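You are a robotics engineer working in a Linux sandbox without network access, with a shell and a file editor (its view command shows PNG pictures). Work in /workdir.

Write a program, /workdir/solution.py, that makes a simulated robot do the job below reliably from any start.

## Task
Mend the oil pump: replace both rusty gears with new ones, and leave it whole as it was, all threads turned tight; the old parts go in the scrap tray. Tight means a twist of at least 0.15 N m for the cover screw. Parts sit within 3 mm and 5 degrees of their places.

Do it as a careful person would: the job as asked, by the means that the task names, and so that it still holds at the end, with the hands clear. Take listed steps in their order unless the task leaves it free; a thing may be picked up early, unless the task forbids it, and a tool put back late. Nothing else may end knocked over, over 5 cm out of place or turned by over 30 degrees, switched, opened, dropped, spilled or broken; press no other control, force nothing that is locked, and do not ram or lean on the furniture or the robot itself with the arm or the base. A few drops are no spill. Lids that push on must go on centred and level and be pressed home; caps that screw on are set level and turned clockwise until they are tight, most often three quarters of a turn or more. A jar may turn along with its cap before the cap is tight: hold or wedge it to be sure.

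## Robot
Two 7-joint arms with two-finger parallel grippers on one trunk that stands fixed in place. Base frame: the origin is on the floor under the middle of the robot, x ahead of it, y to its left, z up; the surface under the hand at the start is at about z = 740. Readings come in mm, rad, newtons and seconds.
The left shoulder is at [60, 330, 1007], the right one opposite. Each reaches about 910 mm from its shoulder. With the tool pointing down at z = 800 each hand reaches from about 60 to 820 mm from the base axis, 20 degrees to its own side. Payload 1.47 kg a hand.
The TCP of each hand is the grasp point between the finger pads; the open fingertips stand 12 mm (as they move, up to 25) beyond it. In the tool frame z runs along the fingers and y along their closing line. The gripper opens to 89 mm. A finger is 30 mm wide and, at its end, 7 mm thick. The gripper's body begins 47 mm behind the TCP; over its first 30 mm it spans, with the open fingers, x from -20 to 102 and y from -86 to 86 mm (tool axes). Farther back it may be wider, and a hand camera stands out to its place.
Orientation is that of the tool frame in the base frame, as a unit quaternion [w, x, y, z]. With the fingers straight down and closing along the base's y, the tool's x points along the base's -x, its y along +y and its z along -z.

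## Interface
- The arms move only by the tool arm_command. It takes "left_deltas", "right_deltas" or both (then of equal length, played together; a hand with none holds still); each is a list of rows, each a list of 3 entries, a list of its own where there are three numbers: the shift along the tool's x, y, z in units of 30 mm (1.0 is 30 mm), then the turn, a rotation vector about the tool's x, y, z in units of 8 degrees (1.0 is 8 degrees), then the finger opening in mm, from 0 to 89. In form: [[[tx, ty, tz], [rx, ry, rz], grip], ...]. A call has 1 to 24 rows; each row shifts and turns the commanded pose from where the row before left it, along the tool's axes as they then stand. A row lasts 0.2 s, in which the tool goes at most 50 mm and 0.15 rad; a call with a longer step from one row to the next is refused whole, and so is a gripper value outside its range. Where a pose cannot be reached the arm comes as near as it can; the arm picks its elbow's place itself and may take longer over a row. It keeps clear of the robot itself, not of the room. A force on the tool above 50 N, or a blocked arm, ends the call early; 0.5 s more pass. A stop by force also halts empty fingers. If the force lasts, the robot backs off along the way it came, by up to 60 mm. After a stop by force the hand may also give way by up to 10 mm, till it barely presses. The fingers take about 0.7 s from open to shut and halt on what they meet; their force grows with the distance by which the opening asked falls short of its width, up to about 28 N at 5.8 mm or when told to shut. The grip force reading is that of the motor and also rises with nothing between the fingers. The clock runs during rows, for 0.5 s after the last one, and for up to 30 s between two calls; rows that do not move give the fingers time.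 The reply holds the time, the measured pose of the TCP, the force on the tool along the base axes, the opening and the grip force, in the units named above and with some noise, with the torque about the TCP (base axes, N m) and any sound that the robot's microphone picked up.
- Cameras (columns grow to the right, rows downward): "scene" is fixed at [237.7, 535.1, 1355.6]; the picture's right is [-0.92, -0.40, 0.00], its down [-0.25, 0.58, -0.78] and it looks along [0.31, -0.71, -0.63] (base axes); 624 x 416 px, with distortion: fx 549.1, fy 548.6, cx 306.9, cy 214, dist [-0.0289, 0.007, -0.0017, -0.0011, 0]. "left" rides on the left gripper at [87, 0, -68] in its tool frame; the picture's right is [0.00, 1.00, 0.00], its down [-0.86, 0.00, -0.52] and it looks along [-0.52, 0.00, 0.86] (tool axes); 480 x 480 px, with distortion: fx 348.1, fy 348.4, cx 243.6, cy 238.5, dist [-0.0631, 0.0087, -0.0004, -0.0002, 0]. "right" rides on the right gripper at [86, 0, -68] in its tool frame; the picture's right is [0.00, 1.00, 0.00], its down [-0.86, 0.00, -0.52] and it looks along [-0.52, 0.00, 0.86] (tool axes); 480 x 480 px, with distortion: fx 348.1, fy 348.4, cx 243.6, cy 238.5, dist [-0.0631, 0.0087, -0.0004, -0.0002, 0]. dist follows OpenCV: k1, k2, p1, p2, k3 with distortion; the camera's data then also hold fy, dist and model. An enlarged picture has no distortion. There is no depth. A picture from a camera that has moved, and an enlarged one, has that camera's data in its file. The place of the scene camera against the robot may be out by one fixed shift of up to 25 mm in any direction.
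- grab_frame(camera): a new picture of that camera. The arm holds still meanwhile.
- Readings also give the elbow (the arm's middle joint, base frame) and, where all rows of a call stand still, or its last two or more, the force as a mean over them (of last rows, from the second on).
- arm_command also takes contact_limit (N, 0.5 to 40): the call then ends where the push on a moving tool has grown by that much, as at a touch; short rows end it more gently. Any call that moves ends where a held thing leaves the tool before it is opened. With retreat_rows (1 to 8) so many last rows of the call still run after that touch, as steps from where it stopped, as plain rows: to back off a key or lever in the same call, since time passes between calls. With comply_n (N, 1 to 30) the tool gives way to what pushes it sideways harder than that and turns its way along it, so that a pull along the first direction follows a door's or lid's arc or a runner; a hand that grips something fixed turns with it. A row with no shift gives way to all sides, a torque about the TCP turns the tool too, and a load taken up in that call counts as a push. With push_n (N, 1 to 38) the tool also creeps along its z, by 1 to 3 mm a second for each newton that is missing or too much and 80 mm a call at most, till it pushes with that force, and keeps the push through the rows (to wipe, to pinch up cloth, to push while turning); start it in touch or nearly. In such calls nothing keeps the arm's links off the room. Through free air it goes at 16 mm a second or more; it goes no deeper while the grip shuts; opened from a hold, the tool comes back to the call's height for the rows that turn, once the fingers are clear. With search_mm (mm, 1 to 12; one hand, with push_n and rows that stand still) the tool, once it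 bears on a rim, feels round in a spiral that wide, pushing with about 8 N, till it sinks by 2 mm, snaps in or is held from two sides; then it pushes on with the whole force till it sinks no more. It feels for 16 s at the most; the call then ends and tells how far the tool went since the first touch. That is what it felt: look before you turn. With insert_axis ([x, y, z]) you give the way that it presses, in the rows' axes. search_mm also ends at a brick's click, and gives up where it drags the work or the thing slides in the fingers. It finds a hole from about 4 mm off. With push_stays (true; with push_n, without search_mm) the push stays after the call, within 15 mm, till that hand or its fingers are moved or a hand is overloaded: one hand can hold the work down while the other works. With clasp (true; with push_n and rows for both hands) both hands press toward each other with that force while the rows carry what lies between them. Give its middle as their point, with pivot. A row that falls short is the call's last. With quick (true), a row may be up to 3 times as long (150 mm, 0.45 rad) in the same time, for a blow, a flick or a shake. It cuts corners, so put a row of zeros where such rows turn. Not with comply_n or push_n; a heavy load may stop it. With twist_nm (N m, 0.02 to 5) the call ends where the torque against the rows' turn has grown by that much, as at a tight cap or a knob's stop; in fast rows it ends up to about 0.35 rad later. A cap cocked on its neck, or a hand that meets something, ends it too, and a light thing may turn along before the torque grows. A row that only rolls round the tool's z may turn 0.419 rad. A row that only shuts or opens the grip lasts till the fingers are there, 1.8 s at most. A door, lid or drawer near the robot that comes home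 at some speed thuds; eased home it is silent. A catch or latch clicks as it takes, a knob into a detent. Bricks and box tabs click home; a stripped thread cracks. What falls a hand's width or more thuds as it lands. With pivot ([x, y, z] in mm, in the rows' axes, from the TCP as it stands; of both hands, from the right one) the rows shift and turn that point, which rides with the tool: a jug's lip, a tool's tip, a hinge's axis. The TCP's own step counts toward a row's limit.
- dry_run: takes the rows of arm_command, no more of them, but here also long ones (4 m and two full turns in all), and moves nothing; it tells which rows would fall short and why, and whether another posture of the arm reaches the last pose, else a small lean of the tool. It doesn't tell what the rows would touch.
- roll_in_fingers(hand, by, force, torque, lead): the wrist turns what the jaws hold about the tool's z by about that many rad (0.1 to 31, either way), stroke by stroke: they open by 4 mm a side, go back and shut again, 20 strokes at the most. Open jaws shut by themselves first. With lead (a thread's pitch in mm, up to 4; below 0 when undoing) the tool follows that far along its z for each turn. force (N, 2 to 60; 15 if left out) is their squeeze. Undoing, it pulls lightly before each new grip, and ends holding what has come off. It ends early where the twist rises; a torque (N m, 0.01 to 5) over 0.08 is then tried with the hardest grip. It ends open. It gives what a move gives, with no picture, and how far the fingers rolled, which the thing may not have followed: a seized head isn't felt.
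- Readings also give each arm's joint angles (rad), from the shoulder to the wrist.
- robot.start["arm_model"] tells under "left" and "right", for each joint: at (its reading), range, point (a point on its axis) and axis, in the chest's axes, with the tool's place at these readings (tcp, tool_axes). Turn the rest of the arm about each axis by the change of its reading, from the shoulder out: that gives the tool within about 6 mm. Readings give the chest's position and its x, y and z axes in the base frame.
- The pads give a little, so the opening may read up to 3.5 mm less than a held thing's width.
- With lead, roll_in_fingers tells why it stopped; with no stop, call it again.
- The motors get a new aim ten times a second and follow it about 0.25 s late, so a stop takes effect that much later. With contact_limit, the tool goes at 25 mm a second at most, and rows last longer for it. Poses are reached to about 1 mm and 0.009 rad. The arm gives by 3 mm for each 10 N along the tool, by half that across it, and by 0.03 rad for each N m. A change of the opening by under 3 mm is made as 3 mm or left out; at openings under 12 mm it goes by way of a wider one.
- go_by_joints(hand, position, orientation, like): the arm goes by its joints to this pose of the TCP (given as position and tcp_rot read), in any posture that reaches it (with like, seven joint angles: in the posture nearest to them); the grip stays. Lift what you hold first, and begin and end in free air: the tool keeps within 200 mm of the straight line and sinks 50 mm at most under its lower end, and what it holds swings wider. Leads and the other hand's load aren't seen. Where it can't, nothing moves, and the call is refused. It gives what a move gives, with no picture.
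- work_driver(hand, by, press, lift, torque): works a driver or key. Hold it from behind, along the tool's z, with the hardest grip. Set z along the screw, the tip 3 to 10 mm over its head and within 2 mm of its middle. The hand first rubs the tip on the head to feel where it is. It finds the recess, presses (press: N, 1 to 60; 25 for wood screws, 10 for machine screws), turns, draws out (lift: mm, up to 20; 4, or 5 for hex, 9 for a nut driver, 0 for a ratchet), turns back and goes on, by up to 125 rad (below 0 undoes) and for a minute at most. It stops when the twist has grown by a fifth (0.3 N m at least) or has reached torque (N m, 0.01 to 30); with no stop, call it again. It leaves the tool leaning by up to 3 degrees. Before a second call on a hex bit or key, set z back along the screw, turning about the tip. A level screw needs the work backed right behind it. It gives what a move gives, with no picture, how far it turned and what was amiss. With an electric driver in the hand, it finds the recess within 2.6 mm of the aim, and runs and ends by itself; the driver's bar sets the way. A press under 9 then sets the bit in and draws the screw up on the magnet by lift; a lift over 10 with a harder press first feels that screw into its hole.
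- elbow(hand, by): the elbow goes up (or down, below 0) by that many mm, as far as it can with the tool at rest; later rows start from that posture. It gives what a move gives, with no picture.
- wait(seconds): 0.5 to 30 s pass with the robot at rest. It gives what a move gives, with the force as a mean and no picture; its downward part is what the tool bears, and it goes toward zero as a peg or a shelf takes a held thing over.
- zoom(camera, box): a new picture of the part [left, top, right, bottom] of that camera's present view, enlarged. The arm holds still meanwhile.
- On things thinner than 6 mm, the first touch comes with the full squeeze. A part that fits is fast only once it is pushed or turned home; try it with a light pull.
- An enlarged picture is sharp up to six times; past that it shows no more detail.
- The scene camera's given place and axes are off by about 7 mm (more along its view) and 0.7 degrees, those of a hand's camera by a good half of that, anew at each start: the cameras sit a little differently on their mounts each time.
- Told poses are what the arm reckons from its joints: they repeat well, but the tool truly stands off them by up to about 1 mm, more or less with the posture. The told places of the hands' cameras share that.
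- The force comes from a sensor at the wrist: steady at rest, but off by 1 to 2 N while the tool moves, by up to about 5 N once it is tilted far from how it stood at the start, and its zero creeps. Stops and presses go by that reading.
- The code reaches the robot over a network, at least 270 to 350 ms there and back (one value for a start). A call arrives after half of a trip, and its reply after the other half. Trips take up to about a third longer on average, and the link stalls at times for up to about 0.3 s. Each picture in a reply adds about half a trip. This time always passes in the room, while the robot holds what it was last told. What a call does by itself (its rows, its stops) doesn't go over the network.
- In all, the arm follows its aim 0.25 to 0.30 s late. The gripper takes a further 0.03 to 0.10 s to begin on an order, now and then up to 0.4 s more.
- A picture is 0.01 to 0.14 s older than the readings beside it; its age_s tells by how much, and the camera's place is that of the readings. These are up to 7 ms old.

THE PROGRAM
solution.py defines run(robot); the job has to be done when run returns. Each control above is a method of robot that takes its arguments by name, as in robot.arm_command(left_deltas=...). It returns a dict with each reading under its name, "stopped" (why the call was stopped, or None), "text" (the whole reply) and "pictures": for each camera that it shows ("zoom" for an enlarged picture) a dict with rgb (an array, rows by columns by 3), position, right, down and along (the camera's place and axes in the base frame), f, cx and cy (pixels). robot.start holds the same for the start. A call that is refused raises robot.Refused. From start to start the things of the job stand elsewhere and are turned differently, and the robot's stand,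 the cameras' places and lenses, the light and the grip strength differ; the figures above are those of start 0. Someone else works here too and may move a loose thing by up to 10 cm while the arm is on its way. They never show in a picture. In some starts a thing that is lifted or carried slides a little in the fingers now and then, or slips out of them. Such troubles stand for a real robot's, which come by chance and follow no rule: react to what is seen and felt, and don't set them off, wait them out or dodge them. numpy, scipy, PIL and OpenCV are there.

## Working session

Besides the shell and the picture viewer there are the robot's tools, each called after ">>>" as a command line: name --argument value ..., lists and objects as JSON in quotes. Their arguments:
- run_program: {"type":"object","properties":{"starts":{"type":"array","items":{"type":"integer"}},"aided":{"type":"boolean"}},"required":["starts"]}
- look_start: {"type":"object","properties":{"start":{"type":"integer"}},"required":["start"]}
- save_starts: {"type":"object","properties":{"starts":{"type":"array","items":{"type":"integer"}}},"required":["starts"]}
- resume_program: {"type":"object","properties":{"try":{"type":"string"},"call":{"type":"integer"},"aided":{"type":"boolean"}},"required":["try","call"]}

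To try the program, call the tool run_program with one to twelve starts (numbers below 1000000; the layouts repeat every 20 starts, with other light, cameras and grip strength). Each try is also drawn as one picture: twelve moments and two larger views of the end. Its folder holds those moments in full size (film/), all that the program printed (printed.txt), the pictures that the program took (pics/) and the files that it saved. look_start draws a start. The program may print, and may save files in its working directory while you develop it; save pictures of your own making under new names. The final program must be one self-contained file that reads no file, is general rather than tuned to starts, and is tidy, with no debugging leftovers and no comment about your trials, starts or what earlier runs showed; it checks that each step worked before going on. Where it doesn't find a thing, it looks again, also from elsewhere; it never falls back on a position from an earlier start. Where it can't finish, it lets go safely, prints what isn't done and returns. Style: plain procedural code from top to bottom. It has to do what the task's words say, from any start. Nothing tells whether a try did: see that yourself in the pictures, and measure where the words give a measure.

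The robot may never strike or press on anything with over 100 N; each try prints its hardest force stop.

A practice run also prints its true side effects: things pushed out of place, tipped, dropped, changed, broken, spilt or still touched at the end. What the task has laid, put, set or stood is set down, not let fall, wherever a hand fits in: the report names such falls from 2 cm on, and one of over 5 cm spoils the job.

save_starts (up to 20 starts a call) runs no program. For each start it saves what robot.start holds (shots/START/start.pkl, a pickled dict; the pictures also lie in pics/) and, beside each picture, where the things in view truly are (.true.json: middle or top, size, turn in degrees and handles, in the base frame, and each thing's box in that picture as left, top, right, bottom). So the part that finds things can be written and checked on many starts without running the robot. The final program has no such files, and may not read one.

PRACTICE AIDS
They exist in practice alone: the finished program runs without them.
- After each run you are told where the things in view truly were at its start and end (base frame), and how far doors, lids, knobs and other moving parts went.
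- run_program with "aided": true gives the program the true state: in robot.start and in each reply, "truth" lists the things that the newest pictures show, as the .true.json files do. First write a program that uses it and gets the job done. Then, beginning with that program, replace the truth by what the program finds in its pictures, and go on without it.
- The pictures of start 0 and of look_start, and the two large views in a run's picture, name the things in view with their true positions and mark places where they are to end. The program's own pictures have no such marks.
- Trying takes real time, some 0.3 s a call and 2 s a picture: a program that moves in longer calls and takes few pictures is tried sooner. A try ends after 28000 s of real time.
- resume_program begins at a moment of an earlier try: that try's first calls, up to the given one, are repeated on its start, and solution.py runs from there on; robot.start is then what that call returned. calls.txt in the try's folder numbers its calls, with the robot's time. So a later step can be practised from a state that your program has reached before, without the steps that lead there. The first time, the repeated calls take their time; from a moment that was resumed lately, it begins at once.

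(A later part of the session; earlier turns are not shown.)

View /workdir/v/a.png

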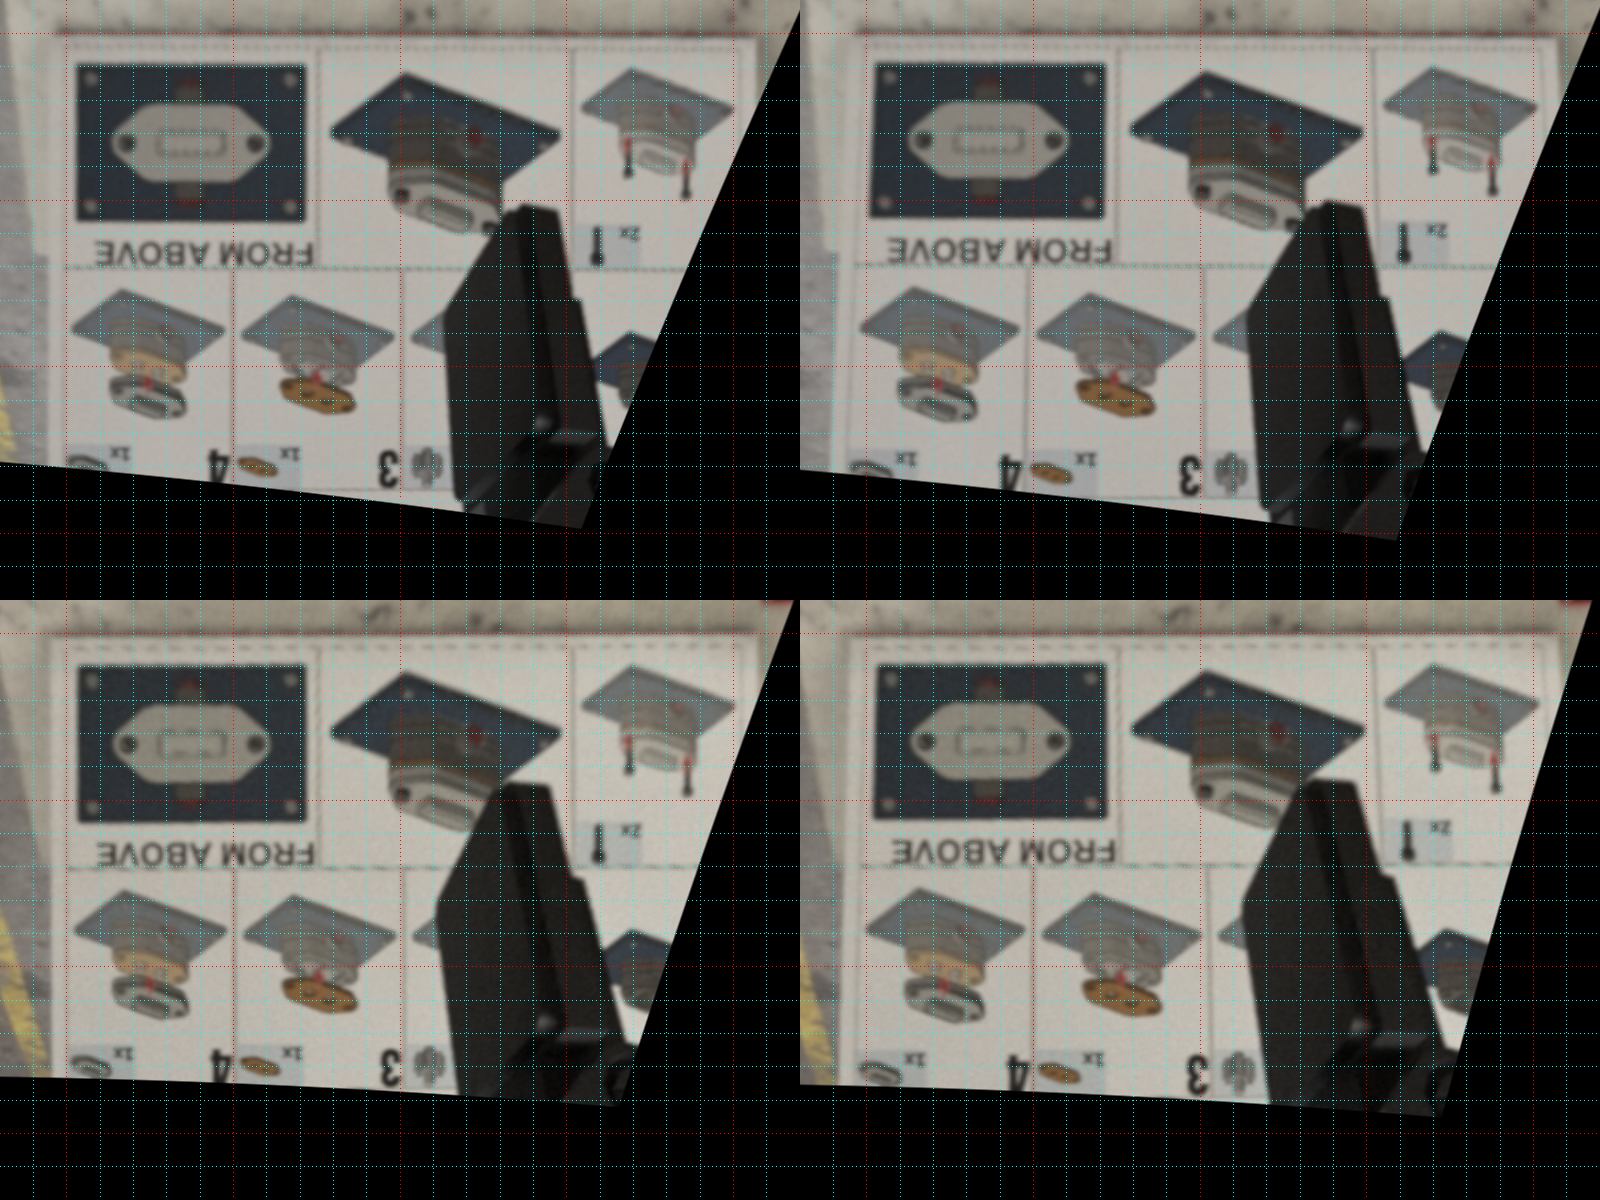

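View /workdir/v/b.png

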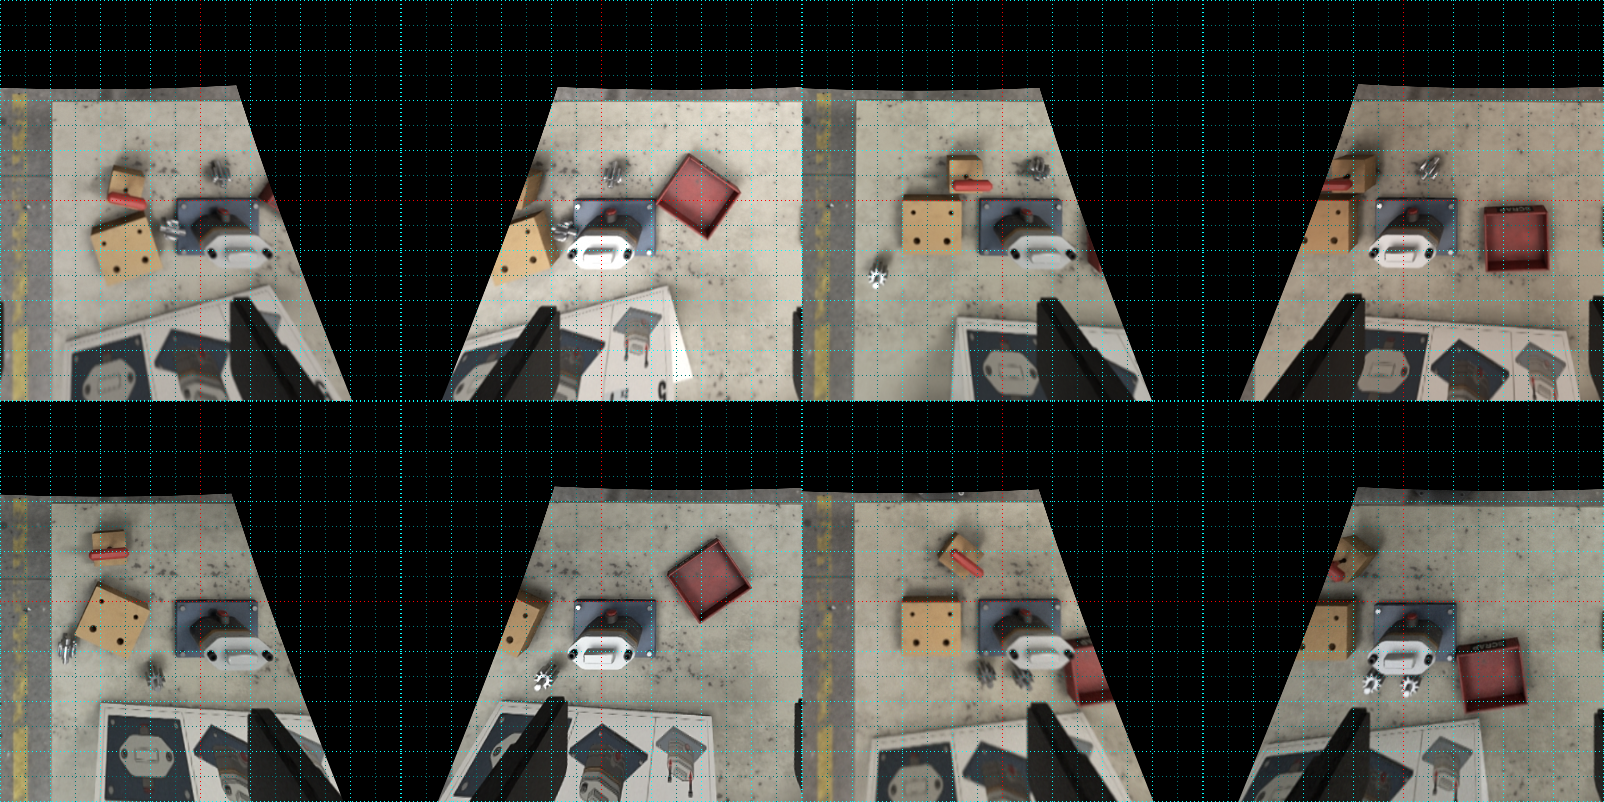

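```bash
cd /workdir && ls && ls src dev runs && cat src/a_geometry.py src/b_seeing.py src/c_models.py
```

```text
dev
pics
runs
shots
solution.py
src
start0
v
dev:
cal.pkl
e1.py
e10.py
e11.py
e12.py
e13.py
e14.py
e2.py
e3.py
e4.py
e5.py
e6.py
e7.py
e8.py
e9.py
lay.py
lib0.py
mont.py
vz.py

runs:
002_start0
003_start0
004_start0
005_start0
006_start0
007_start0
008_start0
009_start0
010_start11
010_start13
010_start15
010_start18
010_start2
010_start4
010_start5
010_start6
011_start0
011_start1
011_start2
012_start0
013_start0
014_start20
014_start21
014_start22
014_start23
015_start24
015_start25
015_start26
015_start27
015_start28
015_start29
015_start30
015_start31
015_start32
015_start33
015_start35
015_start38
016_start22

src:
a_geometry.py
b_seeing.py
c_models.py
import cv2
import numpy as np
from scipy import ndimage
from scipy.optimize import least_squares
from scipy.spatial import ConvexHull
from scipy.spatial.transform import Rotation

TABLE = 740.0
UP = np.array([0.0, 0.0, 1.0])


# ---------------------------------------------------------------- geometry

def turn(axis, degrees):
    """Rotation matrix about 'x', 'y' or 'z'."""
    return Rotation.from_euler(axis, degrees, degrees=True).as_matrix()


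def spin(vector):
    """Rotation matrix of a rotation vector in degrees."""
    return Rotation.from_rotvec(vector, degrees=True).as_matrix()


def spin_of(matrix):
    return Rotation.from_matrix(matrix).as_rotvec(degrees=True)


def wrap(angle, period=360.0):
    return (angle + period / 2) % period - period / 2


def heading(vector):
    return np.degrees(np.arctan2(vector[1], vector[0]))


def length(vector):
    return float(np.linalg.norm(vector))


def at_height(point, z):
    return np.array([point[0], point[1], z], float)


def flat_pose(x, y, z, yaw):
    """A pose is a pair of position and rotation matrix."""
    return np.array([x, y, z], float), turn('z', yaw)


def placed(pose, points):
    return np.asarray(points, float) @ pose[1].T + pose[0]


def local(pose, points):
    return (np.asarray(points, float) - pose[0]) @ pose[1]


def compose(a, b):
    return placed(a, b[0]), a[1] @ b[1]


def relative(a, b):
    return local(a, b[0]), a[1].T @ b[1]


def yaw_of(pose):
    return heading(pose[1][:, 0])


# ---------------------------------------------------------------- shapes

def circle(radius, x=0.0, y=0.0, corners=24):
    angles = np.arange(corners) * 2 * np.pi / corners
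    return np.c_[x + radius * np.cos(angles), y + radius * np.sin(angles)]


def mirrored(*quarter):
    return np.array([(x * i, y * j) for x, y in quarter for i in (1, -1) for j in (1, -1)], float)


def prism(outline, low, high):
    return np.vstack([np.c_[outline, np.full(len(outline), z)] for z in (low, high)])


def lathe(*rings, x=0.0, y=0.0):
    """A round solid from its (radius, height) rings."""
    return np.vstack([np.c_[circle(radius, x, y), np.full(24, z)] for radius, z in rings])


def shape(solids, spacing):
    """Convex solids, with their face planes and with sample points along all their edges."""
    planes, samples = [], []
    for corners in solids:
        hull = ConvexHull(corners)
        planes.append(np.unique(hull.equations.round(5), axis=0))
        for face, others in enumerate(hull.neighbors):
            for k, other in enumerate(others):
                first, second = hull.equations[face, :3], hull.equations[other, :3]
                if other < face or first @ second > 0.9999:
                    continue
                a, b = corners[np.delete(hull.simplices[face], k)]
                count = int(np.ceil(length(b - a) / spacing))
                for i in range(count):
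                    samples.append([a + (b - a) * (i + 0.5) / count, (b - a) / count, first, second])
    points, steps, first, second = np.array(samples).transpose(1, 0, 2)
    return dict(solids=solids, planes=planes, points=points, steps=steps, first=first, second=second)


def seen_edges(body, pose, eye):
    """Indices of the edge samples that show from the eye, as outline or as a sharp crease."""
    eye = local(pose, eye)
    rays = eye - body['points']
    first, second = (body['first'] * rays).sum(1) > 0, (body['second'] * rays).sum(1) > 0
    sharp = (body['first'] * body['second']).sum(1) < 0.75
    index = np.flatnonzero((first != second) | (first & second & sharp))
    starts = body['points'][index]
    clear = np.ones(len(index), bool)
    for planes in body['planes']:
        near, far = starts @ planes[:, :3].T + planes[:, 3] + 0.02, planes[:, :3] @ eye + planes[:, 3]
        crossing = near / np.where(near == far, 1e-9, near - far)
        enters = np.where(far < near, crossing, 0).max(1).clip(0)
        leaves = np.where(far >= near, crossing, 1).min(1)
        clear &= enters >= leaves
    return index[clear]


# ---------------------------------------------------------------- pictures and edge fitting

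def corrected(picture, correction):
    """The picture with its camera shifted (mm) and turned (degrees) in the camera's own axes."""
    return dict(picture, camera=compose(picture['camera'], (correction[:3], spin(correction[3:]))))


def to_pixels(picture, points):
    inside = local(picture['camera'], points)
    x, y = np.moveaxis(inside[..., :2] / np.maximum(inside[..., 2:], 1), -1, 0).clip(-1.5, 1.5)
    k1, k2, p1, p2 = picture['dist'][:4]
    square = x * x + y * y
    radial = 1 + k1 * square + k2 * square ** 2
    return np.stack([x * radial + 2 * p1 * x * y + p2 * (square + 2 * x * x),
                     y * radial + 2 * p2 * x * y + p1 * (square + 2 * y * y)], -1) * picture['focal'] + picture['centre']


def sample(image, pixels, border=cv2.BORDER_CONSTANT):
    return cv2.remap(image, pixels.astype(np.float32), None, cv2.INTER_LINEAR, borderMode=border)


def ground(centre, half, step):
    """A level square of points about the centre, indexed by x and y."""
    offsets = np.arange(-round(half / step), round(half / step) + 1) * step
    return np.stack(np.meshgrid(offsets, offsets, [0.0], indexing='ij'), -1)[:, :, 0] + centre


def edge_field(picture, grid, step):
    """Edge directions of the picture laid on a level grid, as doubled angles of length 0 to 1."""
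    pixels = to_pixels(picture, grid)
    coarseness = length(pixels[len(grid) // 2 + 1, len(grid) // 2] - pixels[len(grid) // 2, len(grid) // 2])
    image = sample(cv2.GaussianBlur(picture['image'], (0, 0), max(0.5, 0.45 * coarseness)), pixels, cv2.BORDER_REPLICATE)
    along, across = np.gradient(image, axis=(0, 1))
    field = np.dstack([(along ** 2 - across ** 2).sum(2), (2 * along * across).sum(2)]) / 3
    field /= np.linalg.norm(field, axis=2, keepdims=True) + EDGE_CONTRAST ** 2
    field *= sample(picture['open'], pixels)[..., None]
    return cv2.GaussianBlur(field.astype(np.float32), (0, 0), 0.7)


def search(body, poses, pictures, reach, step):
    """Slides each pose level by up to reach; gives (match, pose) at the best place of each, best first."""
    middle = placed(poses[0], (body['points'].max(0) + body['points'].min(0)) / 2)
    size = int(0.62 * length(np.ptp(body['points'], axis=0)) / step) + 2
    span = int(reach / step)
    grid = ground(middle, (size + span) * step, step)
    fields = [edge_field(picture, grid, step) for picture in pictures]
    results = []
    for pose in poses:
        total, weight = 0, 0
        for picture, field in zip(pictures, fields):
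            eye = picture['camera'][0]
            index = seen_edges(body, pose, eye)
            ends = [placed(pose, body['points'][index] + side * body['steps'][index]) - eye for side in (-0.5, 0.5)]
            a, b = [(eye + end * (middle[2] - eye[2]) / end[:, 2:] - middle)[:, :2] / step for end in ends]
            dx, dy = (b - a).T
            sizes = np.hypot(dx, dy) + 1e-6
            cells = np.round((a + b) / 2).astype(int).clip(-size, size) + size
            pattern = np.zeros((2 * size + 1, 2 * size + 1, 2), np.float32)
            np.add.at(pattern, tuple(cells.T), np.c_[dy * dy - dx * dx, -2 * dx * dy] / sizes[:, None])
            total = total + cv2.matchTemplate(field, pattern, cv2.TM_CCORR)
            weight += sizes.sum()
        best = np.array(np.unravel_index(total.argmax(), total.shape))
        results.append((total.max() / weight, (pose[0] + np.r_[(best - span) * step, 0], pose[1])))
    return sorted(results, key=lambda result: -result[0])


def trace_edges(body, pose, picture, reach):
    """Looks across each visible edge, up to reach mm to both sides, for its place in the picture."""
    index = seen_edges(body, pose, picture['camera'][0])
    points = body['points'][index]
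    pixels = to_pixels(picture, placed(pose, points))
    along = to_pixels(picture, placed(pose, points + body['steps'][index])) - pixels
    sizes = np.linalg.norm(along, axis=1) + 1e-6
    normals = along[:, ::-1] * [1, -1] / sizes[:, None]
    scale = picture['focal'][0] / length(placed(pose, points.mean(0)) - picture['camera'][0])
    width = max(reach * scale, 1.5)
    offsets = np.arange(-np.ceil(width) - 2, np.ceil(width) + 2.1, 0.5)
    lines = pixels[:, None] + offsets[:, None] * normals[:, None]
    colours = sum(sample(picture['image'], lines + side * along[:, None], cv2.BORDER_REPLICATE) for side in (-0.33, 0, 0.33)) / 3
    contrast = np.sqrt((ndimage.gaussian_filter1d(colours, 1.6, axis=1, order=1, mode='nearest') ** 2).mean(2)) * 4
    peaks = contrast[:, 1:-1] * (contrast[:, 1:-1] >= contrast[:, :-2]) * (contrast[:, 1:-1] > contrast[:, 2:])
    best = (np.sqrt(peaks) * np.exp(-(offsets[1:-1] / width) ** 2)).argmax(1) + 1
    before, top, after = (contrast[np.arange(len(best)), best + i] for i in (-1, 0, 1))
    shifts = offsets[best] + 0.5 * ((after - before) / (2 * (2 * top - before - after) + 1e-9)).clip(-0.5, 0.5)
    shown = sample(picture['open'], pixels[:, None])[:, 0] * sizes / scale
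    strength = top ** 2 / (top ** 2 + EDGE_CONTRAST ** 2) * (abs(shifts) < width)
    return dict(points=points, pixels=pixels + shifts[:, None] * normals, normals=normals / scale,
                weights=shown * strength, shown=shown, misses=shifts / scale, grain=max(0.25, 0.6 / scale))


def fit(body, arrange, spreads, reaches):
    """Finds the numbers for which arrange(numbers), a pose and its pictures, puts the body's edges on those seen.

    Gives the numbers and the share of the edges that were met."""
    spreads = np.array(spreads, float)
    numbers = np.zeros(len(spreads))
    for reach in reaches:
        pose, pictures = arrange(numbers)
        traces = [trace_edges(body, pose, picture, reach) for picture in pictures]

        def misses(trial):
            pose, pictures = arrange(trial)
            parts = [0.5 * trial / spreads]
            for picture, trace in zip(pictures, traces):
                miss = ((to_pixels(picture, placed(pose, trace['points'])) - trace['pixels']) * trace['normals']).sum(1)
                soft = max(trace['grain'], 0.35 * reach)
                parts.append(np.sign(miss) * soft * np.sqrt(trace['weights'] * np.log1p((miss / soft) ** 2)))
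            return np.concatenate(parts)

        numbers = least_squares(misses, numbers, x_scale=spreads, max_nfev=6).x
    pose, pictures = arrange(numbers)
    traces = [trace_edges(body, pose, picture, reaches[-1]) for picture in pictures]
    met = sum(trace['weights'] @ np.exp(-0.5 * (trace['misses'] / trace['grain'] / 1.5) ** 2) for trace in traces)
    return numbers, met / (sum(trace['shown'].sum() for trace in traces) + 1)


def nudged(pose, numbers):
    """The pose shifted by x, y and turned about z, and with six numbers also raised and leaned."""
    x, y, yaw, z, lean_x, lean_y = np.r_[numbers, 0, 0, 0][:6]
    return pose[0] + [x, y, z], spin([lean_x, lean_y, yaw]) @ pose[1]


def settle(body, pose, pictures, reaches, spreads=(5, 5, 8)):
    numbers, share = fit(body, lambda numbers: (nudged(pose, numbers), pictures), spreads, reaches)
    return share, nudged(pose, numbers)


EDGE_CONTRAST = 0.035


# ---------------------------------------------------------------- the things of the job (mm, standing on z = 0)

OUTLINE = mirrored((26, 26.8), (33, 25), (53.5, 7), (55.1, 0))
SCREW_SPAN, SEAT_SPAN = 44.5, 15.0
HOUSING_TOP, PLATE_TOP, COVER_TOP, HEAD_HEIGHT = 56.0, 62.0, 78.0, 8.0
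BASE = [prism(mirrored((80, 55)), 0, 10)]
BASE += [prism(circle(4.9, x, y, 6), 10, 16.5) for x, y in mirrored((69, 44))]
BASE += [prism(circle(10, 0, 34.5), -39.5, 39.5)[:, [0, 2, 1]]]
HEADS = [prism(circle(6.4, x), COVER_TOP, COVER_TOP + HEAD_HEIGHT) for x in (-SCREW_SPAN, SCREW_SPAN)]
PUMP_SHUT = shape(BASE + HEADS + [prism(OUTLINE, 10, COVER_TOP), prism(mirrored((21, 6.4)), COVER_TOP, 93)], 3)
```

```bash
cd /workdir && cat dev/vz.py && cat dev/lib0.py
```

```text
import pickle, sys, glob, json, time
for f in sorted(glob.glob('/workdir/src/[a-c]_*.py')): exec(open(f).read())
def load(path, corr=None):
    d = pickle.load(open(path if path.endswith('.pkl') else path + '.pkl', 'rb'))
    if 'image' in d: return d
    rgb = d['rgb']; im = rgb.astype(np.float32)
    A = np.array([d['right'], d['down'], d['along']], float).T; u, _, vt = np.linalg.svd(A)
    op = np.ones(rgb.shape[:2], np.float32); op[:2] = op[-2:] = 0; op[:, :2] = op[:, -2:] = 0
    p = dict(rgb=rgb, image=im / 160, camera=(np.array(d['position'], float), u @ vt), focal=np.array([d['f'], d.get('fy', d['f'])]), centre=np.array([d['cx'], d['cy']]), dist=d.get('dist', [0] * 5), open=op, truth=d.get('truth'), tcp=d.get('tcp'))
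    return p if corr is None else corrected(p, corr)
def tru(p, name): return [t for t in p['truth'] if t['name'] == name and 'centre' in t]
def ortho(p, centre, half, step):
    return sample(p['rgb'], to_pixels(p, ground(np.array(centre, float), half, step)))
def overlay(p, items, k=2, col=(0, 255, 0)):
    im = cv2.resize(p['rgb'], None, fx=k, fy=k, interpolation=cv2.INTER_CUBIC)
    for body, pose in items:
        i = seen_edges(body, pose, p['camera'][0])
        a, b = [(to_pixels(p, placed(pose, body['points'][i] + s * body['steps'][i])) + 0.5) * k - 0.5 for s in (-0.25, 0.25)]
        for q, r in zip(a, b): cv2.line(im, tuple(int(x) for x in q * 16), tuple(int(x) for x in r * 16), col, 1, cv2.LINE_AA, 4)
    return im
def sheet(path, ims, cols, size=None, labels=None):
    size = size or ims[0].shape[1]
    h = int(size * ims[0].shape[0] / ims[0].shape[1])
    out = np.zeros((h * ((len(ims) - 1) // cols + 1), size * cols, 3), np.uint8)
    for i, im in enumerate(ims):
        if im.dtype != np.uint8: im = (np.clip(im, 0, 1) * 255).astype(np.uint8)
        if im.ndim == 2: im = np.dstack([im] * 3)
        t = cv2.resize(im, (size, h), interpolation=cv2.INTER_AREA if im.shape[1] > size else cv2.INTER_CUBIC).copy()
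        if labels: cv2.putText(t, str(labels[i]), (3, 14), 0, 0.45, (255, 255, 0), 1)
        out[i // cols * h:(i // cols + 1) * h, i % cols * size:(i % cols + 1) * size] = t
    cv2.imwrite(path, out[..., ::-1])
def gridded(p, centre, half, step, every=5):
    im = ortho(p, centre, half, step).copy(); n = im.shape[0]; c = n // 2
    for k in range(-int(half // every), int(half // every) + 1):
        x = int(round(c + k * every / step))
        if 0 <= x < n:
            col = (255, 0, 0) if k == 0 else (0, 255, 255) if k % 2 == 0 else (0, 120, 120)
            im[x, ::4] = col; im[::4, x] = col
    return im
def dimfit(build, q, free, sets, spacing, reaches, verbose=True):
    """sets: list of dict(arrange, spreads, n). joint fit of dims"""
    for reach in reaches:
        sol = build(q); B = shape(sol, spacing)
        # sample -> vertex weights
        V = np.vstack(sol); W = []; base = 0
        for corners in sol:
            hull = ConvexHull(corners)
            for face, others in enumerate(hull.neighbors):
                for k, other in enumerate(others):
                    if other < face or hull.equations[face, :3] @ hull.equations[other, :3] > 0.9999: continue
                    ia, ib = np.delete(hull.simplices[face], k); c = int(np.ceil(length(corners[ib] - corners[ia]) / spacing))
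                    W += [(base + ia, base + ib, (i + .5) / c) for i in range(c)]
            base += len(corners)
        W = np.array(W); ia, ib, fr = W[:, 0].astype(int), W[:, 1].astype(int), W[:, 2:]
        D = []
        for k in free:
            dV = (np.vstack(build(dict(q, **{k: q[k] + 0.01}))) - V) / 0.01; D.append(dV[ia] * (1 - fr) + dV[ib] * fr)
        H = np.eye(len(free)) * 2.0; g = np.zeros(len(free)); shares = []
        for S in sets:
            n0 = S['n']; ar = S['arrange']
            n, sh = fit(B, lambda n: ar(n + n0), S['spreads'], [reach] * 2); S['n'] = n = n + n0; shares.append(sh)
            pose, pics = ar(n); Jl, Jd, r = [], [], []
            alt = [ar(n + 0.01 * e) for e in np.eye(len(n))]
            for j, p in enumerate(pics):
                t = trace_edges(B, pose, p, reach); idx = seen_edges(B, pose, p['camera'][0])
                f = lambda p, pose, pts: ((to_pixels(p, placed(pose, pts)) - t['pixels']) * t['normals']).sum(1)
                m = f(p, pose, t['points']); w = np.sqrt(t['weights'] / (1 + (m / max(t['grain'], .35 * reach)) ** 2))
                Jl.append(np.array([(f(a[1][j], a[0], t['points']) - m) / 0.01 * w for a in alt]).T)
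                Jd.append(np.array([(f(p, pose, t['points'] + 0.01 * d[idx]) - m) / 0.01 * w for d in D]).T); r.append(m * w)
            Jl, Jd, r = np.vstack(Jl), np.vstack(Jd), np.concatenate(r)
            A = np.linalg.inv(Jl.T @ Jl + np.diag(0.25 / np.array(S['spreads']) ** 2))
            H += Jd.T @ Jd - Jd.T @ Jl @ A @ Jl.T @ Jd; g += Jd.T @ r - Jd.T @ Jl @ A @ Jl.T @ r
        st = -np.linalg.solve(H, g)
        for k, d in zip(free, st): q[k] += d
        if verbose: print(reach, 'share %.3f' % np.mean(shares), {k: round(float(q[k]), 2) for k in free})
    return q
CAL = pickle.load(open('/workdir/dev/cal.pkl', 'rb'))
def ld(s, name, h='right'):
    d = glob.glob(f'/workdir/runs/01[45]_start{s}/')[0]
    return load(d + name, CAL[s, h][3:] if (s, h) in CAL else None)
np.set_printoptions(suppress=True, linewidth=200)
import numpy as np, cv2, pickle, json, time
from scipy.spatial.transform import Rotation as Rot

S = {}
def quat2R(q): return Rot.from_quat([q[1], q[2], q[3], q[0]]).as_matrix()
def R2quat(R):
    q = Rot.from_matrix(R).as_quat(); return [float(q[3]), float(q[0]), float(q[1]), float(q[2])]
def Rz(d): return Rot.from_euler('z', d, degrees=True).as_matrix()
def Ry(d): return Rot.from_euler('y', d, degrees=True).as_matrix()
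def Rx(d): return Rot.from_euler('x', d, degrees=True).as_matrix()
DOWN = np.diag([-1., 1, -1])
def down(yaw=0, pitch=0): return Rz(yaw) @ Ry(pitch) @ DOWN
def init(robot):
    S['robot'] = robot; S['r'] = robot.start; S['n'] = 0
    S['grip'] = {h: (0 if robot.start[h + '_gripper_force'] > 10 else min(89, max(0, robot.start[h + '_width']))) for h in ('left', 'right')}
    S['cmd'] = {h: pose(h) for h in ('left', 'right')}
    for h in ('left', 'right'):
        R = pose(h)[1]; y = np.degrees(np.arctan2(-R[0, 1], R[1, 1])); S['yaw' + h] = fit_yaw(h, pose(h)[0], y)
def pose(h='right'):
    r = S['r']; return np.array(r[h + '_position'], float), quat2R(r[h + '_tcp_rot'])
def call(name, **k):
    r = getattr(S['robot'], name)(**k)
    if 'right_position' in r: S['r'] = r
    return r
def rows_to(p0, R0, p1, R1, g, step=40, astep=0.13):
    rv = Rot.from_matrix(R0.T @ R1).as_rotvec()
    if np.linalg.norm(p1 - p0) < 0.01 and np.linalg.norm(rv[:2]) < 1e-5: astep = 0.4; rv[:2] = 0; p1 = p0
    n = max(1, int(np.ceil(max(np.linalg.norm(p1 - p0) / step, np.linalg.norm(rv) / astep))))
    rows = []; R = R0
    for i in range(n):
        rows.append([[float(x) for x in R.T @ (p1 - p0) / n / 30], [float(x) for x in np.degrees(rv) / n / 8], float(g)])
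        R = R @ Rot.from_rotvec(rv / n).as_matrix()
    return rows
def play(rows, h='right', **k):
    for i in range(0, len(rows), 24):
        p, R = S['cmd'][h]; path = [(p, R)]
        for t, w, g in rows[i:i + 24]:
            p = p + R @ np.array(t) * 30; R = R @ Rot.from_rotvec(np.array(w) * 8, degrees=True).as_matrix(); path.append((p, R))
        r = call('arm_command', **{h + '_deltas': rows[i:i + 24]}, **k)
        S['grip'][h] = g
        pm, Rm = pose(h)
        F = Rm.T @ np.array(r[h + '_ft_force']); rest = pm - Rm @ (F * [0.15, 0.15, 0.3])
        if r['stopped'] and 'row\'s line' in r['stopped']:
            n = int(r['stopped'].split('row ')[1].split()[0]); (pa, Ra), (pb, Rb) = path[n - 1], path[n]
            d = path[-1][0] - path[0][0]
            if np.linalg.norm(d) > 0.1 and np.allclose(Ra, Rb, atol=1e-4): p = pa + d * ((pm - pa) @ d) / (d @ d); R = Ra
            else: p, R = pm, Rm
        elif r['stopped']: p, R = pm, Rm
        elif 'push_n' in k or 'comply_n' in k: p = rest
        elif np.linalg.norm(F) < 1.5:
            e = pm - p; p = p + e * (1 if np.linalg.norm(e) > 1.3 else 0.25)
            e = Rot.from_matrix(R.T @ Rm).as_rotvec(); R = R @ Rot.from_rotvec(e * (1 if np.linalg.norm(e) > 0.02 else 0.2)).as_matrix()
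        S['cmd'][h] = p, R
        if r['stopped']: break
    return r
def move(p, R=None, g=None, h='right', step=40, **k):
    p0, R0 = S['cmd'][h]
    if R is None: R = R0
    return play(rows_to(p0, R0, np.array(p, float), R, S['grip'][h] if g is None else g, step), h, **k)
def turn_rows(deg, g, dz=0, amax=23):
    n = int(np.ceil(abs(deg) / amax))
    return [[[0, 0, dz / n / 30], [0, 0, deg / n / 8], float(g)] for _ in range(n)]
def zrow(dz, g): return [[[0, 0, dz / 30], [0, 0, 0], float(g)]]
def grip(g, h='right'):
    S['grip'][h] = g
    return call('arm_command', **{h + '_deltas': [[[0, 0, 0], [0, 0, 0], float(g)]]})
def st(tag='', h='right'):
    r = S['r']; p, R = pose(h)
    print(tag, 't', r['time_s'], 'p', r[h + '_position'], 'rv', np.round(Rot.from_matrix(R @ DOWN.T).as_rotvec(degrees=True), 1).tolist(), 'F', r[h + '_ft_force'], 'T', r[h + '_wrist_torque'], 'w', r[h + '_width'], 'gf', r[h + '_gripper_force'], 'stop', (r['stopped'] or '')[:90])
def truth(name, r=None):
    return [t for t in (r or S['robot'].start)['truth'] if t['name'] == name and 'centre' in t]
def project(c, P):
    d = np.atleast_2d(P) - c['position']
    x = d @ c['right'] / (d @ c['along']); y = d @ c['down'] / (d @ c['along'])
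    if 'dist' in c:
        k1, k2, p1, p2, k3 = c['dist']; r2 = x * x + y * y; f = 1 + k1 * r2 + k2 * r2 * r2
        x, y = x * f + 2 * p1 * x * y + p2 * (r2 + 2 * x * x), y * f + p1 * (r2 + 2 * y * y) + 2 * p2 * x * y
    return np.stack([c['cx'] + c['f'] * x, c['cy'] + c.get('fy', c['f']) * y], -1)
def save(tag, pic, r, h='right'):
    d = dict(pic); d['tcp'] = pose(h); d['truth'] = r.get('truth')
    pickle.dump(d, open(tag + '.pkl', 'wb'))
    cv2.imwrite(tag + '.png', pic['rgb'][..., ::-1])
def shot(tag, cam='right'):
    r = call('grab_frame', camera=cam); save(tag, r['pictures'][cam], r); return r['pictures'][cam]
def zoom(tag, box, cam='right'):
    r = call('zoom', camera=cam, box=[int(b) for b in box]); save(tag, r['pictures']['zoom'], r); return r['pictures']['zoom']
def zoom_at(tag, pic, P, half, cam='right'):
    u, v = project(pic, P)[0]
    u = min(max(u, half), 480 - half); v = min(max(v, half), 480 - half)
    return zoom(tag, [u - half, v - half, u + half, v + half], cam)
def look_pose(P, dist, R):
    cam = np.array([86.5, 0, -68]); al = np.array([-0.517, 0, 0.856])
    return np.array(P) - R @ (cam + al * dist)
def fine(p, R=None, h='right', n=3, tol=0.15, **k):
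    for i in range(n):
        r = move(p, R, h=h, **k)
        if np.linalg.norm(pose(h)[0] - p) < tol: break
    return r
def note(r):
    print('   >>', ' | '.join(l for l in r['text'].split('\n') if not l.startswith(('left', 'right_', 'chest', 'time_s', 'right joints'))))
def tr(names=('cover screw',)):
    r = call('grab_frame', camera='right')
    print('   truth', [(t['name'], t['centre'], t['yaw'], t['tilt']) for t in r['truth'] if t['name'] in names and 'centre' in t])
    return r
SH = {'left': np.array([60., 330, 1007]), 'right': np.array([60., -330, 1007])}
def azim(h, p): return np.degrees(np.arctan2(p[1] - SH[h][1], p[0] - SH[h][0]))
def fit_yaw(h, p, yaw, period=360, near=None):
    az = azim(h, p); s = 1 if h == 'left' else -1
    c = [yaw + k * period for k in range(-720 // period, 720 // period + 1) if -10 < s * (yaw + k * period - az) < 350]
    near = S.get('yaw' + h, 0) if near is None else near
    return min(c, key=lambda y: abs(y - near))
def goto(h, p, yaw, g=None, pitch=0, **k):
    p0, R0 = S['cmd'][h]; y0 = S.get('yaw' + h, 0); p = np.array(p, float)
    g = S['grip'][h] if g is None else g
    rows = []
    n = int(abs(yaw - y0) // 100) + 1
    tilt0 = Rot.from_matrix(down(y0).T @ R0).as_rotvec(); tilt1 = Rot.from_matrix(down(yaw).T @ down(yaw, pitch)).as_rotvec()
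    pa, Ra = p0, R0
    for i in range(1, n + 1):
        pb = p0 + (p - p0) * i / n; Rb = down(y0 + (yaw - y0) * i / n) @ Rot.from_rotvec(tilt0 + (tilt1 - tilt0) * i / n).as_matrix()
        rows += rows_to(pa, Ra, pb, Rb, g, 45, 0.145); pa, Ra = pb, Rb
    S['yaw' + h] = yaw
    return play(rows, h, **k)
def hshot(h, tag, P=None, half=60):
    r = call('grab_frame', camera=h); pic = r['pictures'][h]; save(tag, pic, r, h)
    if P is not None:
        u, v = project(pic, P)[0]; u = min(max(u, half), 480 - half); v = min(max(v, half), 480 - half)
        r2 = call('zoom', camera=h, box=[int(x) for x in (u - half, v - half, u + half, v + half)]); save(tag + 'z', r2['pictures']['zoom'], r2, h)
    print('   truth', tag, [(t['name'][-5:], t['centre'], t['yaw'], t['tilt']) for t in r.get('truth', []) if t['name'] in S.get('watch', ()) and 'centre' in t])
    return r
```

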